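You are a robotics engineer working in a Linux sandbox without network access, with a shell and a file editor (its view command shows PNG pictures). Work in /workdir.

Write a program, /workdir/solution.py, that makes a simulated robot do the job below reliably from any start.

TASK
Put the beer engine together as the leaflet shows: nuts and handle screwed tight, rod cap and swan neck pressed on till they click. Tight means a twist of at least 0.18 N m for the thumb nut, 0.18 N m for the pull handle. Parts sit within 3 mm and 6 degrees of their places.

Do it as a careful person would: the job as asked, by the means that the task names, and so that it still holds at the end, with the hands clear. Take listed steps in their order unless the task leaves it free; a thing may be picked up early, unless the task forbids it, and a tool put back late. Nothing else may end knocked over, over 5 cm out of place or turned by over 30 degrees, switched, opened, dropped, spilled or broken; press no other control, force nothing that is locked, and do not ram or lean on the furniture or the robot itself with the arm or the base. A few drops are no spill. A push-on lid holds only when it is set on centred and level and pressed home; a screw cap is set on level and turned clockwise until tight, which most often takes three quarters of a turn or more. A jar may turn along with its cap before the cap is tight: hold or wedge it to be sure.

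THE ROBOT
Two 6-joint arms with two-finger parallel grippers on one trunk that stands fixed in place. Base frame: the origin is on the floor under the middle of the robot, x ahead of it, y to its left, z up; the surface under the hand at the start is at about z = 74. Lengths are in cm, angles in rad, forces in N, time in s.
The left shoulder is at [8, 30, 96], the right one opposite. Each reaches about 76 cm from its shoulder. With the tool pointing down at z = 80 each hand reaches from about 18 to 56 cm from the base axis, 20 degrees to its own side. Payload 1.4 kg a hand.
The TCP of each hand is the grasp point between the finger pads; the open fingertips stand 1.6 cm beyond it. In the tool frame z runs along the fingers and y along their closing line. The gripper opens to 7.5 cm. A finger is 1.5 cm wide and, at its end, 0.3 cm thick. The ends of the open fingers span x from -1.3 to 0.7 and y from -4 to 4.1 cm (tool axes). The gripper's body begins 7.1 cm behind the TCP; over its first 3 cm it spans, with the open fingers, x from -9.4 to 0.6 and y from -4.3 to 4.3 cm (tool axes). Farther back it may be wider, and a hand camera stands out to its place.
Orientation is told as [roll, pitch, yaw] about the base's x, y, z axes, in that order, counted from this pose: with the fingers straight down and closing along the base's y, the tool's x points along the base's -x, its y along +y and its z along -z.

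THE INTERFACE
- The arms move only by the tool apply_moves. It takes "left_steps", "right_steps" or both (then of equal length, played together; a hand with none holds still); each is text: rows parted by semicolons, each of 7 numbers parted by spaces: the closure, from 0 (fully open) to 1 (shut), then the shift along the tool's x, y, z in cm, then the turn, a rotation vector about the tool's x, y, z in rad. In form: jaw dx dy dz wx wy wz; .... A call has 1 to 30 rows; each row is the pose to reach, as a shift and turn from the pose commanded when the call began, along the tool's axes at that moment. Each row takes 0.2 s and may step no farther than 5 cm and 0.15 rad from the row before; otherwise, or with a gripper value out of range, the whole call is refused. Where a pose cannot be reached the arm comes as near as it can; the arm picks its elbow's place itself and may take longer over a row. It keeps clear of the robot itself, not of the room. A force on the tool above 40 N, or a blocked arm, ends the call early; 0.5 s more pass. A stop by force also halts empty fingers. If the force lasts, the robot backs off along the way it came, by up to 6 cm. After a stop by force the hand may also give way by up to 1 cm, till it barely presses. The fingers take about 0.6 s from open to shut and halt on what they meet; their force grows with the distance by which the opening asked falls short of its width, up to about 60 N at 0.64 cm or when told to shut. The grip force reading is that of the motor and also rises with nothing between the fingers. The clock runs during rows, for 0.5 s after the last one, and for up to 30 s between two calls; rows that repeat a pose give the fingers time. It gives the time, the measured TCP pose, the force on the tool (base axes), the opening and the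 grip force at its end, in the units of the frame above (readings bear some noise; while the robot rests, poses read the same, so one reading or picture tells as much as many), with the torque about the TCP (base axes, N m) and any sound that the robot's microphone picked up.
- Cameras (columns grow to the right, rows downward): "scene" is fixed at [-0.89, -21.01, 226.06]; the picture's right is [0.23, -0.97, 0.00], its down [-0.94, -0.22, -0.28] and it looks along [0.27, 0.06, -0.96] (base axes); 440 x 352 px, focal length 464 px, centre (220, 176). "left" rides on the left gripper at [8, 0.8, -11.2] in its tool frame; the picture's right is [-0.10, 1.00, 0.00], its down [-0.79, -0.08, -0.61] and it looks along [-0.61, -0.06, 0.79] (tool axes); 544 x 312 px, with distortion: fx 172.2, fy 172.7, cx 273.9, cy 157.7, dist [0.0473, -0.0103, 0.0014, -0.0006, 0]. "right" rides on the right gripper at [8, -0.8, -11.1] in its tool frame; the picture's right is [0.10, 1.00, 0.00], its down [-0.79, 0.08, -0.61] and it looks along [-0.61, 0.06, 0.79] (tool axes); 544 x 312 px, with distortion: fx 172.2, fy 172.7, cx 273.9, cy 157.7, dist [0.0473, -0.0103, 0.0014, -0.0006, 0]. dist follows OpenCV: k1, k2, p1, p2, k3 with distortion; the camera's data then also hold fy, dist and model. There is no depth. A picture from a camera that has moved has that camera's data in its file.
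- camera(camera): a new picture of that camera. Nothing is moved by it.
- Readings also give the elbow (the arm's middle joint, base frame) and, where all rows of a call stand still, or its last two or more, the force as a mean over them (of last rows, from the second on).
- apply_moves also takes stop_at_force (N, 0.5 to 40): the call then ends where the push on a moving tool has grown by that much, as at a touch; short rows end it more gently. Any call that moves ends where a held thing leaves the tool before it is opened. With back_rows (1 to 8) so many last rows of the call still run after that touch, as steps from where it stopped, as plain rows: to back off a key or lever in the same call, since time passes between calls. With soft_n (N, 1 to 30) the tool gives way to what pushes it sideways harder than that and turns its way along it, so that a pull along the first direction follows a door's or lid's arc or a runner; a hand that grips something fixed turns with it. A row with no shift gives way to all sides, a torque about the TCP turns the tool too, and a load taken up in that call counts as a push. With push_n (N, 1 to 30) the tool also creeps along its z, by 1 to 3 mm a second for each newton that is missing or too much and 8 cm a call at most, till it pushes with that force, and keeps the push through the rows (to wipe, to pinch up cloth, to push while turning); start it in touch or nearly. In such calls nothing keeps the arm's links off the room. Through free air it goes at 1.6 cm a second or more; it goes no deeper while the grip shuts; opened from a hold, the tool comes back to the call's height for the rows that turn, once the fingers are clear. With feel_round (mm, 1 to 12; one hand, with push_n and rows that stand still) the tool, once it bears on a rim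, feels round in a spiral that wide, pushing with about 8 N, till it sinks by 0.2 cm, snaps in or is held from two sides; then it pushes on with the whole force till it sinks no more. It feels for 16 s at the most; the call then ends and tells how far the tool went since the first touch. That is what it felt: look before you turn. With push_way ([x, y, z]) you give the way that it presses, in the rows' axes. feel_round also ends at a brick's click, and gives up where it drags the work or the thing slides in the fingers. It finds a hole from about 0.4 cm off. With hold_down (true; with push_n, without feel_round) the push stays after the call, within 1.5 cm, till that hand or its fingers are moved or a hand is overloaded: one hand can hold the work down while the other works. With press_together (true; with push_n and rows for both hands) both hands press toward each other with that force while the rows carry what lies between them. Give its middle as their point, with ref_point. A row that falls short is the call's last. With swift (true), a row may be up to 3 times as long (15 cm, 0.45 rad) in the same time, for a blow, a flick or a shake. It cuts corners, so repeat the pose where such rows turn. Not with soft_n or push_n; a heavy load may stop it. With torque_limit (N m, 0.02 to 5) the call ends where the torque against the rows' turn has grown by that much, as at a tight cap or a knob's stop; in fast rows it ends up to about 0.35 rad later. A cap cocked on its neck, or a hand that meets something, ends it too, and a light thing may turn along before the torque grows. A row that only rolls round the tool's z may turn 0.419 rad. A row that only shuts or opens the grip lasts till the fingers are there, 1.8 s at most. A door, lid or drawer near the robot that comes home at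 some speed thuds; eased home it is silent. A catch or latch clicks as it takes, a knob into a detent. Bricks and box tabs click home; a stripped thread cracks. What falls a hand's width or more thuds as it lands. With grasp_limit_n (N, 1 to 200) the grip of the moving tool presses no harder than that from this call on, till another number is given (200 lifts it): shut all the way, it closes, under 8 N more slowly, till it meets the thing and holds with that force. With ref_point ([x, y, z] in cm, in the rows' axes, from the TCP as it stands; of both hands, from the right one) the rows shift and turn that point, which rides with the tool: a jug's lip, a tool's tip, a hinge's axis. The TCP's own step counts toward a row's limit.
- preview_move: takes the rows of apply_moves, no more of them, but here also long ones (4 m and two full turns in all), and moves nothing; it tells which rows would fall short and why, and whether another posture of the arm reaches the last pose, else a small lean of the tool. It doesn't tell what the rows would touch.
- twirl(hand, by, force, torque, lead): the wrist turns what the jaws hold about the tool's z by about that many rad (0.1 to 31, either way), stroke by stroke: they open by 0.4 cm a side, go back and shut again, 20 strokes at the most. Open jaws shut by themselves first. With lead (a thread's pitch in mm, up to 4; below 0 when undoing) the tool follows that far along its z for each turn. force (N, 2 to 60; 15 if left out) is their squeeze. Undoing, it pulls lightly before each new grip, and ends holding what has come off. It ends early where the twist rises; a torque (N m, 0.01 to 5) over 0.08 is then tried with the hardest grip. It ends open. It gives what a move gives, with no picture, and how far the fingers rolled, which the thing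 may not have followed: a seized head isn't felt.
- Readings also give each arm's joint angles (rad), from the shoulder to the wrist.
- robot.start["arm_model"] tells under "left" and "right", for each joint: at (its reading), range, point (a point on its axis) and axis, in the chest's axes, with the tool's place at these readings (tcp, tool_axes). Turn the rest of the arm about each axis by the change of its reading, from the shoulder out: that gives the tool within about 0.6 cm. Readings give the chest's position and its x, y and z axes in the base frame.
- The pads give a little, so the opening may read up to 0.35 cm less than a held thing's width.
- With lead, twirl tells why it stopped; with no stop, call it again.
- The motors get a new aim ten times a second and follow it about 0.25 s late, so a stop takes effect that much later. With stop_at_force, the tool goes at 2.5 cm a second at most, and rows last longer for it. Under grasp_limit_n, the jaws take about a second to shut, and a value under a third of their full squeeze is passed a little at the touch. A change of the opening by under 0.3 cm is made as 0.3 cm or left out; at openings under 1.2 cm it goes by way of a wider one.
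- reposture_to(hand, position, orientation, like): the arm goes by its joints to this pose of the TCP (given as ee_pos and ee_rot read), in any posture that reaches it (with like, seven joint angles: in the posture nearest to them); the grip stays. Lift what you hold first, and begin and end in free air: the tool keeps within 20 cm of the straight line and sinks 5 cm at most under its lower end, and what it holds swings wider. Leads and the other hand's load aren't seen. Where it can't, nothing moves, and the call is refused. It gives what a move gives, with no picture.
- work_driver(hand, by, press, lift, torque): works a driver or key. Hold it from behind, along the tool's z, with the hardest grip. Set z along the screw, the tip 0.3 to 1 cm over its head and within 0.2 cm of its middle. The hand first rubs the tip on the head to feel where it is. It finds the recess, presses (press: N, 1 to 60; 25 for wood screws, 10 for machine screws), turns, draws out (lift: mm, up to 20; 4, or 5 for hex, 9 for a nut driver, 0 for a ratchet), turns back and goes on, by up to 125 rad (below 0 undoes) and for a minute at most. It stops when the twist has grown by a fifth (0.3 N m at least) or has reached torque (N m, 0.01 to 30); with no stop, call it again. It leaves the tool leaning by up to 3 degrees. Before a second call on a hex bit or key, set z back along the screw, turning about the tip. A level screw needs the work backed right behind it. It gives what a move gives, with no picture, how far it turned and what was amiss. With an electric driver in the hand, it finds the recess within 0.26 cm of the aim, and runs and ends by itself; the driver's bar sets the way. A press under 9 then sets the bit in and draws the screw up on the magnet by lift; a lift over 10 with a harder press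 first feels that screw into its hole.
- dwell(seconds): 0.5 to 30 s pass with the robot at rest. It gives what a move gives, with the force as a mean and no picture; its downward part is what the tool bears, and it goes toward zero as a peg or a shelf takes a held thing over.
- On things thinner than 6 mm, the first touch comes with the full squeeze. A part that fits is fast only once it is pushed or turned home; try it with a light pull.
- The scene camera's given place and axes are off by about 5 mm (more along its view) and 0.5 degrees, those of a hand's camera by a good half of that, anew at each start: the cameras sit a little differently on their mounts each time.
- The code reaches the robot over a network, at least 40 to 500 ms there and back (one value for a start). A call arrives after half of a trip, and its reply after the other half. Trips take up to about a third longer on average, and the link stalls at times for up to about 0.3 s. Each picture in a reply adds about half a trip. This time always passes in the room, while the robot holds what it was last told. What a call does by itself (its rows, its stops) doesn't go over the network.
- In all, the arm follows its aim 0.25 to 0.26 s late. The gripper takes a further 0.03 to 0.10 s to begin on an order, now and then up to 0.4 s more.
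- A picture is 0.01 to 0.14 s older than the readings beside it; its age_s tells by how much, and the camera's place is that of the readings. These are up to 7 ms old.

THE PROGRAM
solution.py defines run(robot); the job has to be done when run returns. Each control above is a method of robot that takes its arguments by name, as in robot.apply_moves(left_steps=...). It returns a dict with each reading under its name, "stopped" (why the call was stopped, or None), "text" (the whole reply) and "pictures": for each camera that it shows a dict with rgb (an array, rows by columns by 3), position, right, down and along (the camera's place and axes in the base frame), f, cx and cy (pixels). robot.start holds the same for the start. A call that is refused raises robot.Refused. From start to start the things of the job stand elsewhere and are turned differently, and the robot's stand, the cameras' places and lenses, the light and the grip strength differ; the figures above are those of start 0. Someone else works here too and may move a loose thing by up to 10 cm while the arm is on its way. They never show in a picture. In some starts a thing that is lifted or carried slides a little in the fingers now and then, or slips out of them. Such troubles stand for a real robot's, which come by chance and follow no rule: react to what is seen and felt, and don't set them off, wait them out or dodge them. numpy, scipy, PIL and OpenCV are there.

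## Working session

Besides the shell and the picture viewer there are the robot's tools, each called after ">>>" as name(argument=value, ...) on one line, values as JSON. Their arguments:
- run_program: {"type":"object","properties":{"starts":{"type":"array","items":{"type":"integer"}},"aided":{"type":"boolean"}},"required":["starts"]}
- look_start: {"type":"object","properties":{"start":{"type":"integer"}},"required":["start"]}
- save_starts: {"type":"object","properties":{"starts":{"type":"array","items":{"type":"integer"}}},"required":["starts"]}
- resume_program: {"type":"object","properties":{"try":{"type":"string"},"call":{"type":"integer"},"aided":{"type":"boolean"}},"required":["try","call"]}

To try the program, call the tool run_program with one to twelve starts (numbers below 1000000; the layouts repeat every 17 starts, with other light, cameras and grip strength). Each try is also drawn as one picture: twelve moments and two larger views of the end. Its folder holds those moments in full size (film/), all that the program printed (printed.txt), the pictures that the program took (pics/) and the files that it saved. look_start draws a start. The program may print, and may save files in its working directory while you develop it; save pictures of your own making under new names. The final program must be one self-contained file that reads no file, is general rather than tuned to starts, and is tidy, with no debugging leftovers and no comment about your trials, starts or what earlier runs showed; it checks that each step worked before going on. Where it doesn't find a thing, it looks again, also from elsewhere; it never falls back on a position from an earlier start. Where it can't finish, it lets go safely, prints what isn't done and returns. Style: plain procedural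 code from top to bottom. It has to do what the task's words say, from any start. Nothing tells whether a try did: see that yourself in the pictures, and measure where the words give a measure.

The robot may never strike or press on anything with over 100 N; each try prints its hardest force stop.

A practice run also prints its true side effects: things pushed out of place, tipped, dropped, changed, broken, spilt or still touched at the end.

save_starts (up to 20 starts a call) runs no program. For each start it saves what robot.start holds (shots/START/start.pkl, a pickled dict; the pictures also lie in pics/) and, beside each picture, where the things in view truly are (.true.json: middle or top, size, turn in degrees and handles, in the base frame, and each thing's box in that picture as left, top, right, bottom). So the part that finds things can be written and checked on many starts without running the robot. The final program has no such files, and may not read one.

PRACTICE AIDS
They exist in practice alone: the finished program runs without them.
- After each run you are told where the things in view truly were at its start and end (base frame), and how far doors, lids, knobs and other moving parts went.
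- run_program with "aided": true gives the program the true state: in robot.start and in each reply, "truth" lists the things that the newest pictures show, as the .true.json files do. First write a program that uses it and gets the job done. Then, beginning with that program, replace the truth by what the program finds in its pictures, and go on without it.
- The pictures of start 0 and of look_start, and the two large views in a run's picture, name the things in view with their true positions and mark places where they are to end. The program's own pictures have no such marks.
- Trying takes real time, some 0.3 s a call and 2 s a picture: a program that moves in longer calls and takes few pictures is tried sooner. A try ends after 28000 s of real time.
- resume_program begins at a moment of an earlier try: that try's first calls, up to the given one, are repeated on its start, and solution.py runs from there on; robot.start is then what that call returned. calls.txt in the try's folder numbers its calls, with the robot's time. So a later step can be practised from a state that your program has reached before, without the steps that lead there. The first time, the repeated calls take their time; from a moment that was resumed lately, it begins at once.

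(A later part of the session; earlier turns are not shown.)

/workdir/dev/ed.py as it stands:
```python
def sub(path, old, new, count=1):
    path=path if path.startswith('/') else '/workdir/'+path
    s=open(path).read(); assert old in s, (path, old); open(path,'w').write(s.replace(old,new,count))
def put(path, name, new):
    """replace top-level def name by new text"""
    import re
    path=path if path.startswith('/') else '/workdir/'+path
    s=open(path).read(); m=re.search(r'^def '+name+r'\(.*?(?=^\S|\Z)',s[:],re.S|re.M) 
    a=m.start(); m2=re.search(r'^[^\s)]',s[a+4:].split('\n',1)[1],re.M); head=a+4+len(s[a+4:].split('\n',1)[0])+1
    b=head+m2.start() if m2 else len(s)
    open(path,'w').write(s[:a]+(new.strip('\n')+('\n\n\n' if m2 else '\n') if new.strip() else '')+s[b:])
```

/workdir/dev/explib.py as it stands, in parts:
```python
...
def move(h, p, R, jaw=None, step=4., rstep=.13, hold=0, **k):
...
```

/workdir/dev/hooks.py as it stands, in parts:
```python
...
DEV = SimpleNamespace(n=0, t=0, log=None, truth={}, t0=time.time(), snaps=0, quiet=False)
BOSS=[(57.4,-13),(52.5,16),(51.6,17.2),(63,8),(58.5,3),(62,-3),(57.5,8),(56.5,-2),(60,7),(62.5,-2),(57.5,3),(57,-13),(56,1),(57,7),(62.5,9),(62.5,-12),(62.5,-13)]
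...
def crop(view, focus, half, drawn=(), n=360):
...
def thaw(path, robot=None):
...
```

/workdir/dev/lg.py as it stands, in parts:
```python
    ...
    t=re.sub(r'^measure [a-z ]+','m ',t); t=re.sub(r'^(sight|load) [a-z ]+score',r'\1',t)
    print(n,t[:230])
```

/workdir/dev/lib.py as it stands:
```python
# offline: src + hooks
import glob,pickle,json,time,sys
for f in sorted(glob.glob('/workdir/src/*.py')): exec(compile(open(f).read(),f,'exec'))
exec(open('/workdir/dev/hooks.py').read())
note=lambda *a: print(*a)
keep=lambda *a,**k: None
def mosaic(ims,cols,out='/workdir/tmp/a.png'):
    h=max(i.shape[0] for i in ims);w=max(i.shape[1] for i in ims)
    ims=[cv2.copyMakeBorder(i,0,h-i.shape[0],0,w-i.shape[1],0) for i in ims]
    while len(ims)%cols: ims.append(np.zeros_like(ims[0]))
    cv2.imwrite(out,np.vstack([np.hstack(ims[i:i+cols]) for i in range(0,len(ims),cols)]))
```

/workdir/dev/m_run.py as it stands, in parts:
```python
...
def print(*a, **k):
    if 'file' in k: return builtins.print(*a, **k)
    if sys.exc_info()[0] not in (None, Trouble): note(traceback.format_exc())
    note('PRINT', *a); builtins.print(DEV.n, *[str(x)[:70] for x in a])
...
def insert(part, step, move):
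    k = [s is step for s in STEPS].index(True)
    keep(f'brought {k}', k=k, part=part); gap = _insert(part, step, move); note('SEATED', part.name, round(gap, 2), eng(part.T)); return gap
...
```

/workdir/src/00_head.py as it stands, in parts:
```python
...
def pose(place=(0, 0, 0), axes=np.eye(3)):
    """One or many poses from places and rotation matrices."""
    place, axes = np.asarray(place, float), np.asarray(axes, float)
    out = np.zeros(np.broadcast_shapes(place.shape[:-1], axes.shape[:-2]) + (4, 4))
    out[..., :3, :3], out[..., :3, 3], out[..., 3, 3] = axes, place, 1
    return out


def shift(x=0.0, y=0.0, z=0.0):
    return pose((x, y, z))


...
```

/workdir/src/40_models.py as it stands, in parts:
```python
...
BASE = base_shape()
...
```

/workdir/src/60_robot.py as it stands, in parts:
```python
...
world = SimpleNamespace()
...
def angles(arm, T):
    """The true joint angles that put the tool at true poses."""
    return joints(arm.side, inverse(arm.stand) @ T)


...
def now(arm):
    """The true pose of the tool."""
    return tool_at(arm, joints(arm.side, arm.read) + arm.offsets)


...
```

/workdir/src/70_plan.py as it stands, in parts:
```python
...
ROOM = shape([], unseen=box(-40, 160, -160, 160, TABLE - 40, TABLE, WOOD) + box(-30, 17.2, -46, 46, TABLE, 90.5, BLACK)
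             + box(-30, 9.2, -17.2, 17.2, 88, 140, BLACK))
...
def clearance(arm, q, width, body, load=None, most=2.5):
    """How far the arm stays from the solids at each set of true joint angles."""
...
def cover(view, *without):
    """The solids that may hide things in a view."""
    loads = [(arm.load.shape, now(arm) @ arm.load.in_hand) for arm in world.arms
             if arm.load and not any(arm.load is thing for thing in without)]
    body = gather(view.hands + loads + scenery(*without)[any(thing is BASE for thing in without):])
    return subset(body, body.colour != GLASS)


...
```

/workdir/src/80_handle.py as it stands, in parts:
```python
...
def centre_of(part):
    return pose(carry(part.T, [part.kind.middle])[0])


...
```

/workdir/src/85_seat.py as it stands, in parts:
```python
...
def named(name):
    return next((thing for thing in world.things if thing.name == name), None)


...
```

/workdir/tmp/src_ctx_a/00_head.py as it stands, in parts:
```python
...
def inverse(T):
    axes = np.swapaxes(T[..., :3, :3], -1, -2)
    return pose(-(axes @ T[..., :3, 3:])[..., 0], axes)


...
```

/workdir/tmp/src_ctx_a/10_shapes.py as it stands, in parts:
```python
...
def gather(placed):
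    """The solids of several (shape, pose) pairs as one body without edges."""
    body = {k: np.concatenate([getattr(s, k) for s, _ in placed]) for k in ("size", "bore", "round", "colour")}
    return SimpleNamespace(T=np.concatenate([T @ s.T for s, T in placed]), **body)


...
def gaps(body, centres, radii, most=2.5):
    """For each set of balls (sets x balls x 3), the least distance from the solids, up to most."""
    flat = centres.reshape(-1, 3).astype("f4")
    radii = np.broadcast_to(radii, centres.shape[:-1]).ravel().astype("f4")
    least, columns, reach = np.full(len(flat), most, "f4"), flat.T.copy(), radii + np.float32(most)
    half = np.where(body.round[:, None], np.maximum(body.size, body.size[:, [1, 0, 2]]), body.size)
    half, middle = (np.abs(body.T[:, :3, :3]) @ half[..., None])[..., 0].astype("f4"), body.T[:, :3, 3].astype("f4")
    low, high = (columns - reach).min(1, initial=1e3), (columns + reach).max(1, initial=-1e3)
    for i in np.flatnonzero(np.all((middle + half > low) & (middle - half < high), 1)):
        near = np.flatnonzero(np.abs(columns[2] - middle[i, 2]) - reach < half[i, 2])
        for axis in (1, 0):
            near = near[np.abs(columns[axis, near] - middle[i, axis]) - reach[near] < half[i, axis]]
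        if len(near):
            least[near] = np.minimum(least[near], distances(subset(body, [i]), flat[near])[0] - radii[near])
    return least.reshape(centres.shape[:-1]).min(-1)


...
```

View /workdir/tmp/a.png

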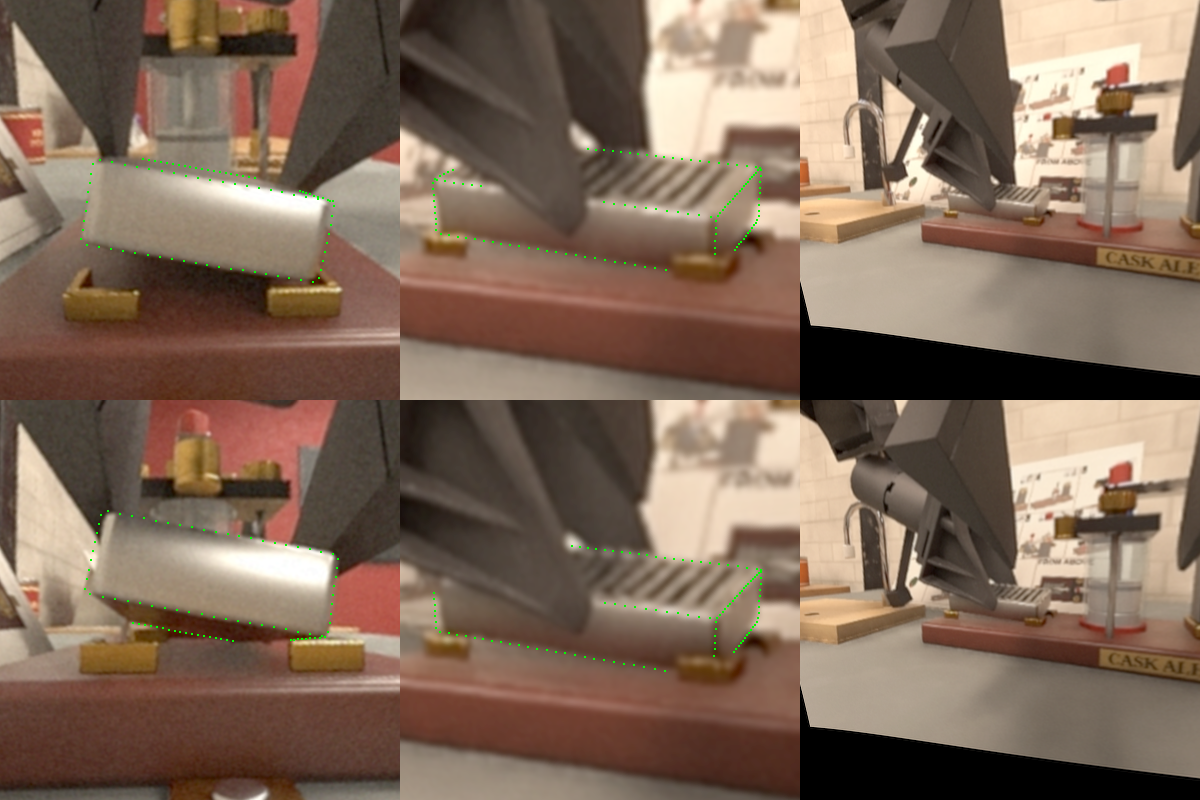

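```bash
cd /workdir && cat > tmp/tr1.py <<'E'
exec(open('/workdir/dev/lib.py').read())
for s in (17,19,20,24,26,27,28,29,31,32,33):
    f=sorted(glob.glob(f'/workdir/runs/047_start{s}/ck/*v_check_drip*'))[-1]; d=thaw(f); p=d['part']
    t=DEV.truth['drip catcher'][0]; b=BOSS[s%17]
    print(s,t['size'],'true eng',np.array([b[1]-t['centre'][1],t['centre'][0]-b[0]]),t['yaw'],t['foot_top_z'],'est',(inverse(world.engine)@centre_of(p))[:3,3],end=' | meas err ')
    errs=[]
    for f in sorted(glob.glob(f'/workdir/runs/047_start{s}/ck/*v_measure_drip*'))[:8]:
        d=thaw(f); p=d['part']; t=DEV.truth['drip catcher'][0]
        e=(inverse(world.engine)@centre_of(p))[:3,3]; tr=np.array([b[1]-t['centre'][1],t['centre'][0]-b[0]]); errs.append(e[:2]-tr)
        if s==26: print('\n    ',f.split('/')[-1][:4],tr,t['yaw'],t['tilt'],t['foot_top_z'],end='')
    print(np.mean(errs,0))
E
OMP_NUM_THREADS=1 python3 tmp/tr1.py; grep -h "PLAN drip" runs/047_*/log.txt | cut -d']' -f2 | cut -c19-
```

```text
17 [10.0, 5.6, 2.0] true eng [-11.7  -0.4] 91.0 [76.2, 78.2] est [-11.17   0.04   3.1 ] | meas err [0.47 0.35]
19 [10.0, 5.6, 2.0] true eng [-11.4   0.4] -90.0 [76.2, 78.2] est [-11.27  -0.01   2.95] | meas err [ 0.2  -0.41]
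20 [10.0, 5.6, 2.0] true eng [-10.7  -1.1] 90.0 [76.2, 78.2] est [-11.27  -0.13   3.12] | meas err [-0.6   0.92]
24 [10.0, 5.6, 2.0] true eng [-10.6   0.6] -90.0 [76.2, 78.2] est [-11.41   0.01   3.13] | meas err [-0.71 -0.51]
26 [10.0, 5.6, 2.0] true eng [-10.7  -0.5] 90.0 [76.2, 78.2] est [-11.36  -0.01   3.1 ] | meas err 
     1025 [-11.1  -0.5] 91.0 10 [78.0, 81.1]
     1028 [-11.   -0.7] 91.0 10 [76.7, 79.9]
     1034 [-10.8  -0.5] 91.0 12 [76.2, 79.9]
     1037 [-10.6  -0.8] 90.0 11 [76.9, 80.1]
     1040 [-11.   -0.7] 90.0 11 [77.0, 80.2]
     1048 [-10.9  -0.5] 91.0 12 [76.2, 79.9]
     1051 [-10.9  -0.7] 91.0 11 [76.9, 80.1]
     1054 [-11.1  -0.8] 90.0 11 [76.7, 79.9][-0.39  0.45]
27 [10.0, 5.6, 2.0] true eng [-10.8  -0.5] -89.0 [76.2, 78.2] est [-11.36  -0.03   3.09] | meas err [-0.61  0.48]
28 [10.0, 5.6, 2.0] true eng [-11.8   0. ] -90.0 [76.2, 78.2] est [-11.29  -0.03   3.11] | meas err [0.49 0.01]
29 [10.0, 5.6, 2.0] true eng [-7.7  1. ] -89.0 [76.2, 78.2] est [-11.16  -0.     3.14] | meas err [-3.55 -1.03]
31 [10.0, 5.6, 2.0] true eng [-9.7 -0.6] -90.0 [76.2, 78.2] est [-11.33  -0.01   2.93] | meas err [-1.62  0.55]
32 [10.0, 5.6, 2.0] true eng [-10.7  -0.5] 90.0 [76.2, 78.2] est [-11.31  -0.03   3.12] | meas err [-0.5   0.62]
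33 [10.0, 5.6, 2.0] true eng [-11.7  -0.5] 90.0 [76.2, 78.2] est [-11.28   0.     3.13] | meas err [0.61 0.44]
 left score 1.04 final True width 5.6 tilt 50 az -90 G [-2.66  0.    2.2 
 left score 1.06 final True width 5.6 tilt 40 az -90 G [0.66 0.   2.85
 left score 1.08 final True width 5.6 tilt 10 az -90 G [-2.1   0.    2.45
 left score 0.52 final True width 5.6 tilt 46 az -80 G [1.36 0.   2.25
 left score 1.04 final True width 5.6 tilt 40 az -90 G [-1.4  -0.    2.31
 left score 0.60 final True width 5.6 tilt 51 az -82 G [-0.66  0.    2.2 
 left score 0.63 final True width 5.6 tilt 56 az -83 G [-1.31 -0.    2.14
 left score 0.42 final True width 5.6 tilt 29 az -61 G [ 2.48 -0.    2.45
 left score 0.41 final True width 5.6 tilt 29 az -61 G [-2.48  0.    2.45
 left score 1.05 final True width 5.6 tilt 30 az -90 G [-3.01  0.    2.95
 left score 1.01 final True width 5.6 tilt 55 az -90 G [-2.69  0.    2.14
 left score 1.05 final True width 5.6 tilt 20 az -90 G [-2.3   0.    2.41
 left score 1.04 final True width 5.6 tilt 40 az -90 G [-1.4  -0.    2.31
 left score 0.64 final True width 5.6 tilt 10 az 0 G [-1.9  -0.    2.45
 left score 0.64 final True width 5.6 tilt 14 az 45 G [-1.7  -0.    2.42
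 left score 0.40 final True width 5.6 tilt 52 az -78 G [-2.66  0.    2.2 
 left score 0.40 final True width 5.6 tilt 52 az -78 G [ 2.66 -0.    2.2 
 left score 0.15 final True width 5.6 tilt 56 az -80 G [-2.5  -0.    2.48
 left score 0.54 final True width 5.6 tilt 56 az -83 G [-4.5   0.    2.48
```

```bash
cd /workdir && python3 - <<'E'
import sys; sys.path.insert(0,'dev')
from ed import *
sub('dev/lg.py',"    print(n,t[:230])","""    t=re.sub(r'\\(the readings.*|; the commanded pose.*?one|stopped in row.*?hand\\):|\\| sup.*','',t) if not al else t
    if not al and (t.startswith('sight') or t.startswith(' own') or t.startswith('rank')): continue
    print(n,t[:150])""")
E
python3 dev/lg.py 47:17 727 1058 | sed 's/ tt 90 z.*//' | awk 'NR<22 || !/^[0-9]* m / || $1>1025'
```

```text
== 047_start17
727 CHECK rod cap [. .03 14.65] z[-.1 -.] yaw-.0 sc [.3 .53] e-t [.22 .05 -.1] tt 0 z [88.7, 90.5]
727 STEP 10 pivot pin (394, 182)
727 PLAN pivot pin right score .41 final True width 1.64 tilt 51 az 34 G [.82 . 6.62]
737 load .20 [28] e-t [.67 -.5 .26] tt 89 z [78.0, 79.7]
740 load .23 [28] e-t [.66 -.07 .02]
742 INHAND pivot pin [.32 .01 -.] [-.1 1.8 -.1]
742 m [8.64 -4.08 14.34] z[.3 -57.3] yaw1.3 sc [.49 .19 .32 .38] e-t [.3 -.06 -.23]
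745 m [8.77 -2.52 15.07] z[-.4 -57.3] yaw-1.2 sc [.49 .1 .33 .37] e-t [.16 -.25 .15] tt 91 z [87.8, 90.1] 
748 m [8.67 -2.25 14.78] z[-.5 -57.3] yaw-2.0 sc [.51 .17 .33 .36] e-t [.23 -.24 .14]
751 m [8.65 -2.11 14.8] z[-.6 -57.3] yaw-1.6 sc [.5 .19 .33 .38] e-t [.27 -.32 .17]
756 m [8.26 -2.04 13.93] z[.9 -57.2] yaw6.4 sc [.47 .12 .32 .34] e-t [.25 -.2 .11] tt 87 z [86.8, 89.3] 
759 m [8.42 -2.36 14.57] z[.5 -57.3] yaw0.9 sc [.51 .1 .33 .37] e-t [.22 -.24 .08]
762 m [8.68 -2.19 14.84] z[-.3 -57.3] yaw-2.5 sc [.5 .18 .33 .37] e-t [.19 -.25 .17] tt 91 z [87.4, 89.8] 
768 m [8.55 -2.07 14.92] z[-4.4 -56.7] yaw-15.7 sc [.48 .36 .33 .4] e-t [.14 -.21 .05] tt 94 z [87.1, 89.8] 
771 m [8.5 -2.04 14.91] z[-.3 -57.3] yaw-1.5 sc [.46 .28 .33 .47] e-t [.24 -.27 .08] tt 88 z [87.6, 90.0] 
774 m [8.47 -2.26 14.75] z[.2 -57.3] yaw0.5 sc [.47 .28 .33 .38] e-t [.22 -.28 .05] tt 87 z [87.4, 89.9] 
780 m [8.4 -2.07 14.24] z[.3 -57.3] yaw4.2 sc [.47 .27 .32 .36] e-t [.21 -.21 .06] tt 85 z [86.9, 89.6] 
783 m [8.51 -2.33 14.78] z[.1 -57.3] yaw-.0 sc [.47 .3 .33 .41] e-t [.25 -.21 .08] tt 87 z [87.4, 89.9] 
789 m [8.43 -2.05 14.25] z[.1 -57.3] yaw3.3 sc [.47 .29 .33 .4] e-t [.23 -.22 .05] tt 86 z [87.0, 89.6] 
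792 m [8.45 -2.31 14.72] z[-. -57.3] yaw0.3 sc [.47 .28 .33 .43] e-t [.17 -.25 .13] tt 87 z [87.4, 89.9] 
846 PRINT pivot pin: the pivot pin does not find its way in
848 load .30 [52] e-t [.2 -.26 .14] tt 88 z [87.2, 89.6]
851 load .43 [53] e-t [.22 -.06 .21] tt 87 z [87.5, 89.6]
853 INHAND pivot pin [.16 .02 -.82] [.1 -12.4 .3]
944 PRINT pivot pin: the pivot pin does not find its way in
946 load .55 [59] e-t [-.09 .06 .16]
959 PLAN pivot pin right score .15 final False width 1.64 tilt 0 az -120 G [1.15 . 5.5]
969 load .46 [63] e-t [.24 .06 .06] tt 85 z [75.9, 78.1]
975 PLAN pivot pin left score .45 final True width 1.64 tilt 71 az -69 G [-1.11 . 6.1]
976 PRINT pivot pin: no clear way for the left arm
1006 engine seen left None
1006 engine seen left None
1006 engine seen left None
1006 engine seen left None
1006 engine seen left None
1006 engine seen left None
1012 AGAIN pivot pin [41. -.1 74.8] tilt 90 yaw 60 merit .32 sure True err [.1 . .1] tt 85 yaw -31.0 placed False
1012 PLAN pivot pin left score .35 final True width 1.64 tilt 70 az -90 G [-1.15 . 5.7]
1023 load .29 [83] e-t [-.05 .04 .16] tt 87 z [76.0, 77.9]
1026 load .41 [82] e-t [.2 .19 .31] tt 88 z [87.4, 89.9]
1028 INHAND pivot pin [-.24 -.1 .46] [.4 -2.7 -.7]
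1028 m [8.85 -3.5 14.55] z[-2.2 -57.2] yaw-3.2 sc [.37 .49 .38 .59] e-t [.16 -.24 .1] tt 88 z [87.4, 89.9] 
1031 m [8.55 -2.38 14.96] z[1.1 -57.3] yaw0.9 sc [.31 .48 .37 .54] e-t [.18 -.21 .09]
1034 m [8.55 -2.24 14.78] z[.5 -57.3] yaw0.4 sc [.33 .49 .37 .52] e-t [.22 -.28 -.01]
1040 m [8.36 -.75 14.81] z[1. -57.3] yaw1.2 sc [.42 .38 .37 .5] e-t [.21 -.1 -.02] tt 91 z [87.7, 90.0] 
1053 m [8.83 2.35 14.63] z[-1.1 -57.3] yaw-1.2 sc [.31 .27 .38 .33] e-t [.2 -.24 -.15] tt 91 z [87.7, 89.9] 
1053 SEATED pivot pin .04 [8.83 2.35 14.63] z[-1.1 -57.3] yaw-1.2
1058 CHECK pivot pin [8.58 2.32 14.75] z[.3 -57.3] yaw0.3 sc [.32 .43] e-t [.17 -.26 -.04]
1058 STEP 11 drip catcher (457, 233)
1058 PLAN drip catcher left score 1.04 final True width 5.6 tilt 50 az -90 G [-2.66 . 2.2]
```

```bash
cd /workdir && cat > tmp/h1.py <<'E'
exec(open('/workdir/dev/lib.py').read())
ims=[]
for n in (751,783,789):
    d=thaw(f'/workdir/runs/047_start17/ck/{n:04d}_v_measure_pivot_pin.pkl'); p=d['part']; arm=p.move.arm
    for i in (0,1):
      for ov in (0,1):
        v=d['views'][i]
        im=crop(v,(p.T@shift(z=1.5))[:3,3],4.5,[(p.shape,p.T,cover(v,p)),(BASE,world.engine,cover(v,BASE))] if ov else [],n=300); ims.append(im)
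    print([(inverse(world.engine)@v.T)[:3,3] for v in d['views']])
mosaic(ims,4)
E
OMP_NUM_THREADS=1 python3 tmp/h1.py;  grep "PLAN pivot" runs/047_*/log.txt | sed 's/runs.047_//; s/.log.*pivot pin//'
```

```text
[array([ 10.98, -21.27,  17.23]), array([-21.15,  -2.59,  19.31])]
[array([ 12.33, -20.5 ,  19.4 ]), array([-21.14,  -2.6 ,  19.32])]
[array([ 12.25, -20.07,  19.49]), array([-21.12,  -2.61,  19.32])]
start17 right score 0.41 final True width 1.64 tilt 51 az 34 G [0.82 0.   6.62]
start17 right score 0.15 final False width 1.64 tilt 0 az -120 G [1.15 0.   5.5 ]
start17 left score 0.45 final True width 1.64 tilt 71 az -69 G [-1.11  0.    6.1 ]
start17 left score 0.35 final True width 1.64 tilt 70 az -90 G [-1.15  0.    5.7 ]
start19 left score 0.40 final True width 1.64 tilt 41 az 12 G [0.82 0.   6.62]
start20 right score 0.39 final True width 1.64 tilt 64 az 44 G [0.82 0.   6.62]
start20 right score 0.09 final False width 1.64 tilt 0 az 100 G [1.15 0.   5.5 ]
start20 right score 0.58 final True width 1.64 tilt 85 az 80 G [-1.15  0.    5.9 ]
start24 right score 0.40 final True width 1.64 tilt 61 az 42 G [0.82 0.   6.62]
start26 right score 0.40 final True width 1.64 tilt 61 az 42 G [0.82 0.   6.62]
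start27 right score 0.40 final True width 1.64 tilt 64 az 44 G [0.82 0.   6.62]
start28 right score 0.40 final True width 1.64 tilt 51 az 34 G [0.82 0.   6.62]
start29 right score 0.40 final True width 1.64 tilt 61 az 42 G [0.82 0.   6.62]
start31 right score 0.41 final True width 1.64 tilt 67 az 46 G [0.82 0.   6.62]
start31 right score 0.16 final True width 1.64 tilt 56 az 53 G [0.95 0.   6.46]
start32 right score 0.41 final True width 1.64 tilt 51 az 34 G [0.82 0.   6.62]
start33 right score 0.41 final True width 1.64 tilt 51 az 34 G [0.82 0.   6.62]
```

View /workdir/tmp/a.png

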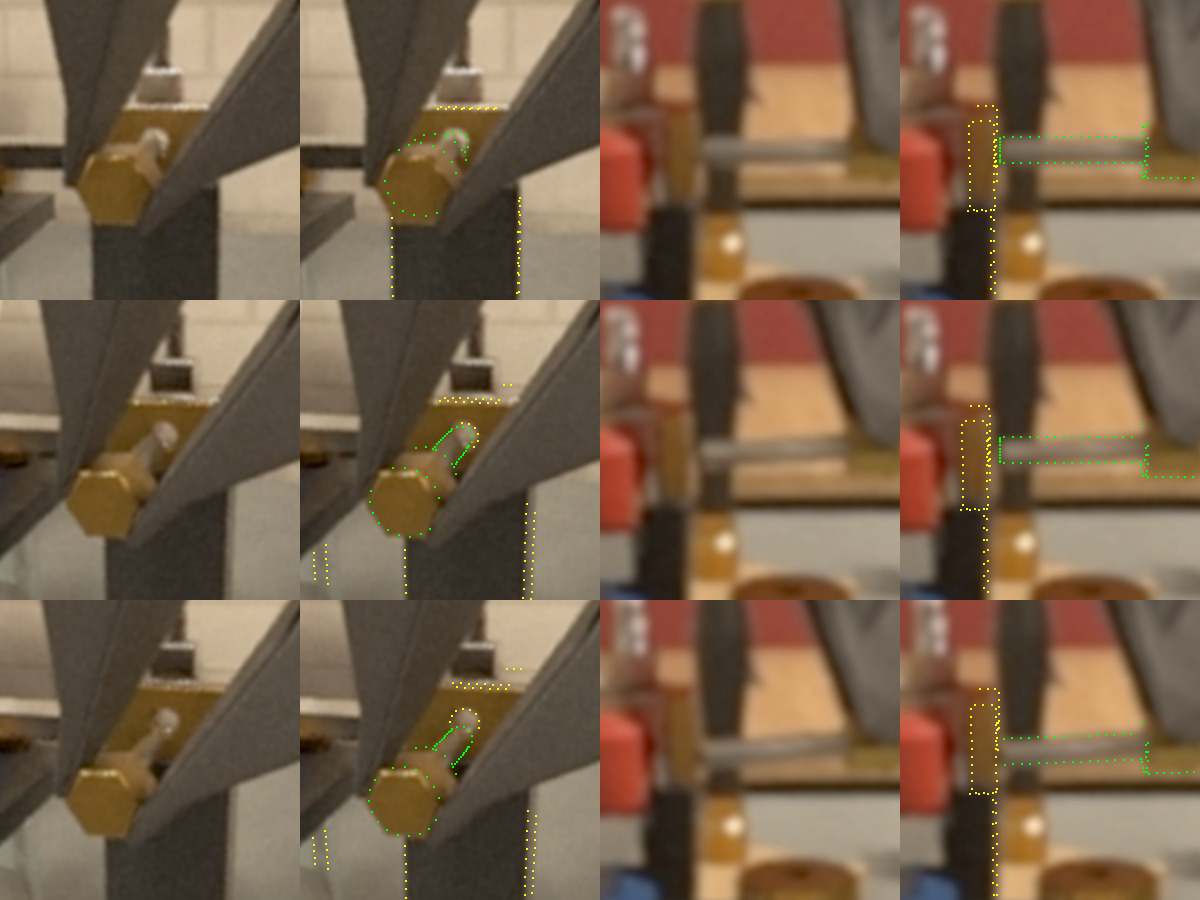

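```bash
cd /workdir && python3 dev/lg.py 47:17 772 846 all | sed 's/ sc \[.*tt/ tt/; s/ w 1.*//' | cut -c1-90 | head -44
```

```text
== 047_start17
772  . r 5 at [8.96 -8.27 15.47] F [-2 0 -2]
774 m [8.47 -2.26 14.75] z[.2 -57.3] yaw0.5 tt 87 z [87.4, 89.9] 
775  . r 5 at [8.86 -8.06 15.21] F [-7 0 0]
776  . r 2 at [8.87 -8.01 15.18] F [-6 0 0]
777  . r 1 at [8.92 -7.91 15.24] F [-7 -1 1]
778  . r 1 at [8.92 -7.88 15.26] F [-13 -1 1]
780 m [8.4 -2.07 14.24] z[.3 -57.3] yaw4.2 tt 85 z [86.9, 89.6] 
781  . r 6 at [8.9 -8.37 15.51] F [-3 0 0]
783 m [8.51 -2.33 14.78] z[.1 -57.3] yaw-.0 tt 87 z [87.4, 89.9] 
784  . r 5 at [8.94 -8.04 15.28] F [-5 0 0]
785  . r 2 at [8.88 -7.98 15.24] F [-3 -1 1]
786  . r 1 at [8.99 -7.89 15.27] F [-11 -1 -2]
787  . r 1 at [8.98 -7.83 15.21] F [-12 -2 2]
789 m [8.43 -2.05 14.25] z[.1 -57.3] yaw3.3 tt 86 z [87.0, 89.6] 
790  . r 6 at [8.92 -8.3 15.45] F [-3 0 -1]
792 m [8.45 -2.31 14.72] z[-. -57.3] yaw0.3 tt 87 z [87.4, 89.9] 
793  . r 5 at [8.89 -8.06 15.28] F [-6 0 0]
794  . r 2 at [8.93 -8. 15.26] F [-10 0 1]
795  . r 1 at [8.89 -7.97 15.27] F [-2 -2 2]
796  . r 1 at [9.1 -7.83 15.27] F [-12 -1 -2]
797  . r 1 at [9.03 -7.79 15.21] F [-6 -3 3]
798  . r 1 at [8.97 -8.02 15.23] F [4 0 0]
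800 m [8.5 -2.09 14.44] z[.2 -57.3] yaw-.2 tt 88 z [87.2, 89.5] 
801  . r 5 at [9.04 -8.06 15.38] F [-3 0 -1]
803 m [8.66 -2.07 14.76] z[-.2 -57.3] yaw-2.1 tt 89 z [87.4, 89.7] 
804  . r 5 at [9.08 -7.96 15.25] F [-6 0 1]
805  . r 1 at [9.03 -7.88 15.31] F [-10 0 -1]
806  . r 1 at [9.12 -7.83 15.29] F [-8 -1 1]
807  . r 1 at [9.15 -7.79 15.3] F [-13 -1 0]
808  . r 1 at [9.18 -7.75 15.36] F [-6 -2 3]
809  . r 1 at [8.95 -8.04 15.27] F [-4 0 -1]
811 m [8.74 -2.06 14.53] z[-.8 -57.3] yaw-1.0 tt 87 z [87.2, 89.7] 
812  . r 5 at [9.02 -8.14 15.45] F [-4 1 0]
814 m [8.74 -2.18 14.77] z[-.4 -57.3] yaw-.9 tt 88 z [87.4, 89.8] 
815  . r 5 at [9.1 -8.23 15.46] F [-4 -1 1]
817 m [8.64 -2.25 14.67] z[.1 -57.3] yaw0.6 tt 87 z [87.3, 89.8] 
818  . r 5 at [9.06 -7.94 15.55] F [-4 0 0]
819  . r 2 at [9.03 -7.9 15.55] F [-6 -1 0]
820  . r 1 at [9.2 -7.79 15.47] F [-7 0 0]
821  . r 1 at [9.1 -7.76 15.5] F [-12 -2 0]
822  . r 1 at [9.2 -7.7 15.52] F [-13 -2 0]
823  . r 2 at [8.97 -7.97 15.28] F [3 0 -1]
825 m [8.55 -2.06 14.37] z[-.2 -57.3] yaw-.0 tt 87 z [87.0, 89.5] 
```

```bash
cd /workdir && python3 dev/lg.py 47:20 773 784 all | cut -c1-130; python3 dev/lg.py 47:31 1693 1745 | cut -c1-130 | head -8; python3 dev/lg.py 47:33 171 481 | cut -c1-130 | sed 's/ e-t \[[^]]*\]//'
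```

```text
== 047_start20
773 CHECK rod cap [.07 .04 14.69] z[-.2 -.1] yaw-.0 sc [.48 .4] e-t [.3 .61 -.05] tt 0 z [88.7, 90.5]
773 STEP 10 pivot pin (355, 162)
773 PLAN pivot pin right score .39 final True width 1.64 tilt 64 az 44 G [.82 . 6.62]
774  . r 6 at [36.24 -11.27 14.18] F [2 0 -1] w 3.08 
775 sight .47 [81] stand [.15 -.11 .1] e-t [.12 .26 .05] tt 90 z [76.0, 77.6]
776  . r 3 at [36.3 -11.34 7.19] F [0 -1 1] w 3.08 
777 sight .39 [71] stand [.06 -.16 .26] e-t [.16 .28 .05] tt 90 z [76.0, 77.6]
778  . r 4 at [36.74 -10.99 4.68] F [-3 1 18] w 3.08 
779 sight .15 [45] stand [.05 -.18 .27] e-t [.16 .29 .05] tt 90 z [76.0, 77.6]
780  . r 5 at [36.97 -11.16 3.78] F [-4 3 33] w 3.08 
781  . r 1 at [37.48 -11.62 3.78] F [-4 1 11] w 3.08 stopped in row 1 (right hand): the force on the tool passed its limit at 43 N
781 PRINT pivot pin: the right arm stopped in row 1 (right hand): the force on the tool passed its limit at 43 N (the readings are
782  . r 1 at [37.43 -11.54 3.76] F [-3 1 11] w 3.89
783  . r 4 at [37.21 -11.81 6.89] F [2 0 -1] w 3.89
784  . l 14 at [-31.13 -36.01 32.05] F [1 1 1] w 2.51
== 047_start31
1693 CHECK rod cap [.07 .04 14.57] z[. -.] yaw0.0 sc [.32 .34] e-t [.16 .65 -.18] tt 1 z [88.7, 90.5]
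1693 STEP 10 pivot pin (366, 243)
1693 PLAN pivot pin right score .41 final True width 1.64 tilt 67 az 46 G [.82 . 6.62]
1697 PRINT pivot pin: the pivot pin is not where it was
1729 engine seen left None
1729 engine seen left None
1729 engine seen left None
== 047_start33
171 CHECK pump cylinder [-.03 .1 2.61] z[-.1 -.7] yaw-.0 sc [.39 .32] tt 0 z [76.7, 84.2]
171 STEP 3 piston (308, 112)
171 PLAN piston right score 1.10 final True width .96 tilt 45 az 10 G [-.64 . 7.85]
181 load .60 [196] tt 1 z [76.2, 88.3]
184 load .62 [195] tt 2 z [85.1, 97.3]
186 INHAND piston [. .02 -.09] [-.1 -1.2 .1]
186 m [-.03 -.48 11.27] z[-.4 .5] yaw106.0 sc [.5 .62 .36 .47 .47 .36] tt 2 z [85.1, 97.3] 
189 m [.17 -.18 10.25] z[-.4 .6] yaw105.2 sc [.52 .66 .38 .45 .53 .38] tt 2 z [84.1, 96.2] 
192 m [.04 .06 10.18] z[. .3] yaw104.9 sc [.5 .66 .38 .45 .52 .45] tt 1 z [84.0, 96.2] 
200 m [.02 .06 9.68] z[-. 1.3] yaw104.7 sc [.5 .63 .39 .45 .5 .29] tt 2 z [83.5, 95.7] 
213 m [-.03 .16 9.34] z[-.2 1.8] yaw104.8 sc [.48 .64 .36 .45 .55 .37] tt 3 z [83.1, 95.4] 
220 m [-.03 .21 9.33] z[-.4 2.8] yaw104.8 sc [.48 .64 .24 .46 .54 .43] tt 4 z [83.1, 95.4] 
237 m [-.07 .25 8.52] z[-1.1 6.2] yaw104.5 sc [.46 .64 .16 .45 .46 .31] tt 7 z [82.1, 94.8] 
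256  . r 1 at [-.51 1.12 15.72] F [-4 -2 5] w .95  the arm was blocked
256 PRINT piston: the right arm  the arm was blocked
258 load .58 [172] tt 8 z [86.1, 98.7]
261 load .55 [168] tt 2 z [85.4, 97.7]
263 INHAND piston [.44 .03 -.91] [-. 26.6 -.1]
263 m [.25 -.02 11.7] z[-.2 2.1] yaw90.4 sc [.52 .57 .09 .5 .47 .07] tt 2 z [85.4, 97.7] 
266 m [.16 .15 10.28] z[. .4] yaw89.9 sc [.5 .53 .13 .48 .57 .17] tt 0 z [84.2, 96.3] 
269 m [-.06 .12 10.38] z[.1 -.4] yaw90.0 sc [.53 .53 .21 .49 .56 .2] tt 0 z [84.3, 96.3] 
278 m [-.22 .49 9.54] z[-.1 -1.] yaw90.1 sc [.54 .55 .05 .47 .55 .12] tt 1 z [83.4, 95.5] 
289 m [-.27 .54 9.16] z[.4 .8] yaw89.8 sc [.52 .57 .04 .46 .53 .13] tt 1 z [83.0, 95.1] 
307 m [-.28 .45 8.44] z[-.3 1.5] yaw90.0 sc [.5 .59 .23 .46 .49 .24] tt 2 z [82.3, 94.5] 
328  . r 2 at [.13 .92 14.16] F [-5 -2 4] w .95  the arm was blocked
328 PRINT piston: the right arm  the arm was blocked
330 load .59 [142] tt 7 z [85.1, 97.6]
345 PLAN piston left score 1.05 final True width .96 tilt 70 az -45 G [-1.11 . 8.8]
349 PRINT piston: the piston is not where it was
400 AGAIN piston [44.7 39.8 75.6] tilt 101 yaw 63 merit .22 sure True err [. -.1 -1.] tt 91 yaw -31.0 placed False
400 PLAN piston left score .93 final True width .96 tilt 90 az -50 G [-1.15 . 8.4]
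411 load .32 [173] tt 90 z [75.6, 81.6]
414 load .31 [148] tt 16 z [84.2, 97.4]
416 INHAND piston [-.76 -.04 .71] [.3 -15.5 .3]
416 m [2.28 .67 11.65] z[-10.8 -8.6] yaw39.2 sc [.5 .44 .1 .5 .29 .23] tt 16 z [84.2, 97.4] 
419 m [-.07 -.52 9.92] z[.8 .9] yaw39.4 sc [.53 .44 .05 .5 .24 .14] tt 1 z [83.8, 95.9] 
422 m [-.02 .03 10.46] z[. .] yaw39.9 sc [.42 .42 .09 .5 .2 .28] tt 2 z [84.3, 96.5] 
426 m [.19 .3 9.14] z[-.3 -.1] yaw40.0 sc [.58 .41 .16 .49 .28 .27] tt 2 z [83.0, 95.2] 
440 m [.01 .62 7.97] z[-2. -1.6] yaw40.1 sc [.55 .44 .19 .5 .22 .3] tt 4 z [81.6, 94.0] 
458 m [-.48 -.32 6.] z[-4.3 -4.3] yaw39.6 sc [.54 .35 .32 .48 .44 .33] tt 10 z [79.4, 92.3] 
476 m [.01 .04 3.89] z[.4 1.3] yaw39.7 sc [.51 .54 .39 .5 .51 .2] tt 1 z [77.8, 90.0] 
476 SEATED piston .11 [.01 .04 3.89] z[.4 1.3] yaw39.7
481 CHECK piston [.04 .08 3.83] z[-.7 .3] yaw0.0 sc [.63 .44] tt 1 z [77.8, 89.9]
481 STEP 4 cylinder head (312, 153)
481 PLAN cylinder head right score .47 final False width 5.58 tilt 20 az -50 G [. -2.7 2.41]
```

```bash
cd /workdir && cat > tmp/h1.py <<'E'
exec(open('/workdir/dev/lib.py').read())
ims=[]
for n in (777,779):
    d=thaw(f'/workdir/runs/047_start20/ck/{n:04d}_v_sight_pivot_pin.pkl'); p=d['part']; v=d['views'][0]; arm=v.arm
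    im=np.ascontiguousarray(v.picture['rgb'][::-1,::-1,::-1]); ims.append(im)
    q=angles(arm,now(arm))[None]
    print(q,now(arm)[:3,2:].T,{t.name:clearance(arm,q,arm.width,gather([(t.shape,t.T)]),most=6)[0].round(1) for t in world.things if not t.placed},clearance(arm,q,arm.width,gather([(BASE,world.engine)]),most=6),clearance(arm,q,arm.width,gather([(ROOM,np.eye(4))]),most=6))
    h=named('pull handle'); print('handle top in tool',(inverse(now(arm))@h.T@shift(z=19))[:3,3],(inverse(now(arm))@h.T@shift(z=16.7))[:3,3], DEV.truth['pull handle'],h.T[:3,3])
mosaic(ims,2)
E
OMP_NUM_THREADS=1 python3 tmp/h1.py | sed 's/np.float32//g'; python3 dev/lg.py 47:33 192 238 all | sed 's/ w .9.*//; s/ e-t \[[^]]*\]//' | cut -c1-150 | awk '{printf "%s%s",$0,(/ m /?"\n":" |")}' | sed 's/  \. r//g; s/ at / /g'
```

```text
[[-0.05  0.55  1.98 -0.03  0.29 -0.37]] [[  0.59   0.25  -0.76]
 [ 50.86 -28.27  81.33]] {'parts block': (6.0), 'swan neck': (6.0), 'peg board': (3.8), 'pull handle': (3.2), 'pivot pin': (2.7), 'leaflet': (6.0), 'tin': (6.0), 'drip catcher': (6.0), 'pump clip': (1.6)} [6.] [5.84]
handle top in tool [-14.78  -6.03  -5.52] [-13.3   -6.01  -3.77] [{'name': 'pull handle', 'centre': [60.2, -30.9, 85.5], 'size': [3.7, 3.7, 19.0], 'yaw': -66.0, 'tilt': 0, 'foot_top_z': [76.0, 95.0]}] [ 60.3  -30.58  76.15]
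[[-0.04  0.63  1.96 -0.09  0.24 -0.36]] [[  0.59   0.21  -0.78]
 [ 51.29 -28.67  78.65]] {'parts block': (6.0), 'swan neck': (6.0), 'peg board': (1.1), 'pull handle': (2.7), 'pivot pin': (0.3), 'leaflet': (6.0), 'tin': (6.0), 'drip catcher': (6.0), 'pump clip': (-0.0)} [6.] [3.1]
handle top in tool [-16.12  -5.77  -7.99] [-14.68  -5.68  -6.2 ] [{'name': 'pull handle', 'centre': [60.2, -30.9, 85.5], 'size': [3.7, 3.7, 19.0], 'yaw': -66.0, 'tilt': 0, 'foot_top_z': [76.0, 95.0]}] [ 60.3  -30.58  76.15]
== 047_start33 |192 m [.04 .06 10.18] z[. .3] yaw104.9 sc [.5 .66 .38 .45 .52 .45] tt 1 z [84.0, 96.2] | sup [-.03 .06 2.58] z[. .1] yaw-.0
193 5 [.09 -.44 17.49] F [1 -1 6] |194 3 [. -.36 17.41] F [1 1 9] |195 1 [.1 -.32 17.3] F [-8 -2 7] |196 1 [.09 -.32 17.27] F [-5 -2 9] |197 1 [.02 -.46 17.17] F [-6 -1 10] |198 1 [.12 -.4 17.16] F [-6 -2 9] |200 m [.02 .06 9.68] z[-. 1.3] yaw104.7 sc [.5 .63 .39 .45 .5 .29] tt 2 z [83.5, 95.7] | sup [-.04 .06 2.58] z[.1 .1] yaw-.0
201 4 [.02 -.22 17.31] F [-2 -1 8] |202 1 [.11 -.21 17.16] F [-2 0 9] |203 1 [.1 -.24 17.06] F [-4 -1 12] |204 1 [.03 -.29 17.] F [-2 -1 12] |205 1 [.09 -.26 16.92] F [-5 -2 12] |206 1 [.05 -.31 16.84] F [-2 0 13] |207 1 [.14 -.34 16.78] F [-1 0 13] |208 1 [.09 -.4 16.71] F [-3 0 14] |209 1 [.12 -.43 16.69] F [-3 0 14] |210 1 [.17 -.49 16.51] F [2 1 14] |211 2 [-.12 -.15 17.] F [-1 -1 6] |213 m [-.03 .16 9.34] z[-.2 1.8] yaw104.8 sc [.48 .64 .36 .45 .55 .37] tt 3 z [83.1, 95.4] | sup [-.04 .09 2.57] z[. .2] yaw0.0
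214 5 [-.11 -.15 16.94] F [-3 -1 6] |215 1 [-.11 -.24 16.77] F [-4 -1 8] |216 2 [-.09 -.19 16.68] F [-3 -1 13] |217 1 [-.08 -.13 16.59] F [-3 0 15] |218 1 [-.14 .02 17.04] F [-5 -3 0] |220 m [-.03 .21 9.33] z[-.4 2.8] yaw104.8 sc [.48 .64 .24 .46 .54 .43] tt 4 z [83.1, 95.4] | sup [-.03 .1 2.56] z[. .2] yaw0.0
221 5 [-.01 -.04 16.9] F [-3 -1 4] |222 1 [-.17 .04 16.87] F [-1 -1 7] |223 1 [.07 .04 16.71] F [-1 0 11] |224 2 [-.07 -.02 16.62] F [-4 -1 12] |225 1 [.01 -.01 16.53] F [-2 0 14] |226 1 [-.01 -.18 16.34] F [-3 -1 13] |227 2 [.07 -.11 16.2] F [-2 -2 16] |228 1 [.01 -.16 15.86] F [-4 0 16] |229 3 [.06 -.16 15.51] F [-2 -1 17] |230 3 [.08 -.23 15.24] F [-4 -1 19] |231 2 [.12 -.27 14.99] F [-5 -3 23] |232 2 [.05 -.31 14.55] F [-5 -2 22] |233 3 [.01 -.26 14.32] F [-7 -2 24] |234 2 [-.06 -.17 14.3] F [-5 0 25] |235 2 [-.26 .66 16.] F [0 0 7] |237 m [-.07 .25 8.52] z[-1.1 6.2] yaw104.5 sc [.46 .64 .16 .45 .46 .31] tt 7 z [82.1, 94.8] | sup [-.04 .12 2.57] z[. .2] yaw0.0
238 6 [-.14 .27 15.92] F [-5 -1 5] |
```

View /workdir/tmp/a.png

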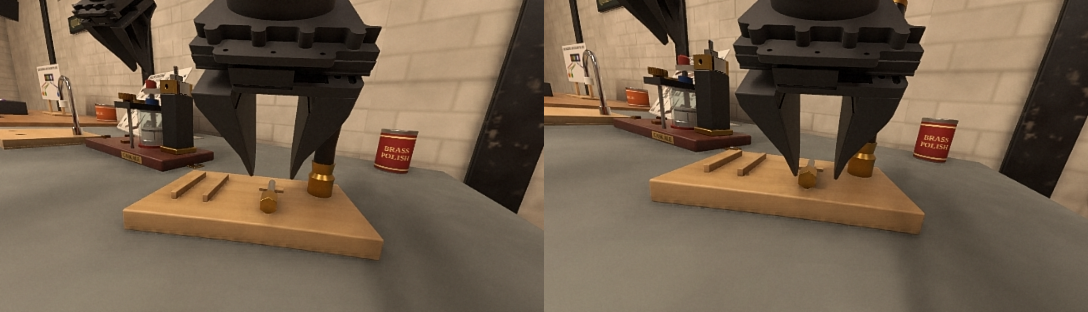

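```bash
cd /workdir && cat > tmp/h1.py <<'E'
exec(open('/workdir/dev/lib.py').read())
ims=[]
for n in (192,213,237,263):
    d=thaw(f'/workdir/runs/047_start33/ck/{n:04d}_v_measure_piston.pkl'); p=d['part']; arm=p.move.arm
    for i in (0,1):
        v=d['views'][i]
        im=crop(v,(world.engine@shift(z=8.5))[:3,3],8,[],n=300); ims.append(im)
    print(n,DEV.truth['pump cylinder'][0],DEV.truth['piston'][0]['centre'])
mosaic(ims,4)
E
OMP_NUM_THREADS=1 python3 tmp/h1.py; for s in 17 19 21 24 26 28 29 32; do echo -n "$s: "; awk '/STEP 3 /{f=1} /STEP 4 /{f=0} f' runs/047_start$s/log.txt | awk '/INHAND/{g=1} /SEATED/{g=0} g' | sed -n 's/.* \. [lr] .*at \[.* \([0-9.]*\) *\] F \[.* \(-\?[0-9]*\)\] w.*/\1:\2/p; s/.*measure.*true tilt \([0-9]*\).*/(\1)/p' | tr '\n' ' '; grep -o "PLAN piston.*" runs/047_start$s/log.txt | cut -c13-18,50-; done
```

```text
192 {'name': 'pump cylinder', 'centre': [62.1, -12.5, 80.4], 'size': [5.4, 5.4, 7.5], 'yaw': -71.0, 'tilt': 0, 'foot_top_z': [76.7, 84.2]} [62.2, -12.5, 90.1]
213 {'name': 'pump cylinder', 'centre': [62.1, -12.5, 80.5], 'size': [5.4, 5.4, 7.5], 'yaw': -71.0, 'tilt': 0, 'foot_top_z': [76.7, 84.2]} [62.4, -12.4, 89.3]
237 {'name': 'pump cylinder', 'centre': [62.2, -12.5, 80.6], 'size': [5.4, 5.4, 7.5], 'yaw': -71.0, 'tilt': 3, 'foot_top_z': [76.7, 84.5]} [63.0, -12.3, 88.4]
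263 {'name': 'pump cylinder', 'centre': [61.9, -12.7, 83.8], 'size': [5.4, 5.4, 7.5], 'yaw': -85.0, 'tilt': 2, 'foot_top_z': [79.9, 87.6]} [62.1, -12.7, 91.6]
17: (1) 18.03:0 (1) 17.93:1 (0) 17.16:0 16.56:0 (0) 15.81:0 15.18:0 14.41:0 13.71:0 12.98:1 12.21:0 11.55:0 11.37:9 11.35:10 11.27:12 11.22:8 11.17:11 11.46:0 (0) right 6 tilt 45 az -15 G [-0.64  0.    7.85]
19: (1) 19.07:0 (1) 19.27:0 (1) 18.66:1 17.92:0 (1) 17.22:-1 16.55:-1 15.84:-1 15.22:1 14.43:0 13.61:-1 12.92:0 12.61:7 12.54:10 12.51:12 12.47:14 12.65:0 (0) left s tilt 25 az -20 G [-0.48  0.    9.05]
21: (1) 19.33:1 (1) 19.26:-1 (1) 19.26:0 (1) 18.72:2 18.67:2 18.48:6 18.38:5 18.34:8 18.28:8 (1) 18.52:3 18.29:6 18.24:6 18.07:9 17.97:9 17.88:9 17.87:9 18.39:0 (2) 18.25:3 18.23:4 18.07:5 17.99:10 17.87:9 17.59:11 :10 16.77:10 16.32:10 15.88:10 15.44:11 15.04:10 14.58:10 14.08:11 13.47:10 :10 12.54:10 12.43:10 12.97:0 (3) right 6 tilt 65 az 10 G [-1.08  0.    8.9 ]
24: (0) 17.68:1 (0) 17.62:-1 (1) 17.72:0 (1) 16.95:-1 16.46:0 (1) 15.67:0 14.98:0 14.23:0 13.43:1 12.64:0 11.94:0 11.36:3 11.33:5 11.22:7 :9 11.11:13 11.09:12 11.02:12 :1 (1) right 6 tilt 55 az -0 G [-0.69  0.    7.74]
26: (1) 19.06:0 (1) 19.04:0 (1) 18.45:2 18.4:5 18.15:8 18.08:7 18.01:8 17.98:6 17.66:6 (1) 17.76:6 :5 17.24:7 16.89:6 :6 15.74:7 15.19:6 14.57:4 13.79:7 13.01:7 12.38:9 12.26:12 12.25:11 12.15:15 12.65:3 (2) right 6 tilt 65 az -0 G [-1.08  0.    8.9 ]
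28: (1) 18.28:0 (0) 18.14:0 (1) 17.54:2 17.43:8 17.37:10 17.37:10 17.28:9 (1) 17.32:8 17.08:10 17.01:12 16.94:11 16.91:12 16.51:14 16.83:-1 (1) 16.74:10 16.65:12 16.52:14 16.26:14 16.13:14 15.91:14 15.71:13 15.43:13 15.24:14 15.13:14 15.04:13 (1) 15.16:12 14.96:14 :13 14.18:13 13.58:13 12.92:13 12.28:13 11.73:12 11.23:17 11.13:21 11.04:22 10.89:24 10.81:23 10.78:23 10.73:24 11.48:13 (2) right 6 tilt 35 az 5 G [-0.57  0.    7.96]
29: (1) 17.92:0 (1) 17.98:-1 (0) 17.99:0 (0) 17.38:1 16.52:1 (1) 15.91:0 15.09:0 14.19:-1 13.26:-1 12.45:0 11.65:0 11.34:6 11.31:7 11.21:8 11.17:11 11.13:11 11.49:2 (1) right 6 tilt 55 az -0 G [-0.69  0.    7.74]
32: (2) 17.95:1 (1) 18.15:0 (0) 18.12:-1 (0) 17.79:0 :0 16.97:0 (0) 16.45:-1 15.75:0 15.17:0 :-1 14.04:1 13.44:0 12.67:-1 11.98:0 11.57:5 11.52:5 11.47:6 11.46:6 11.31:8 11.72:0 (0) right 6 tilt 45 az -0 G [-0.64  0.    7.85]
```

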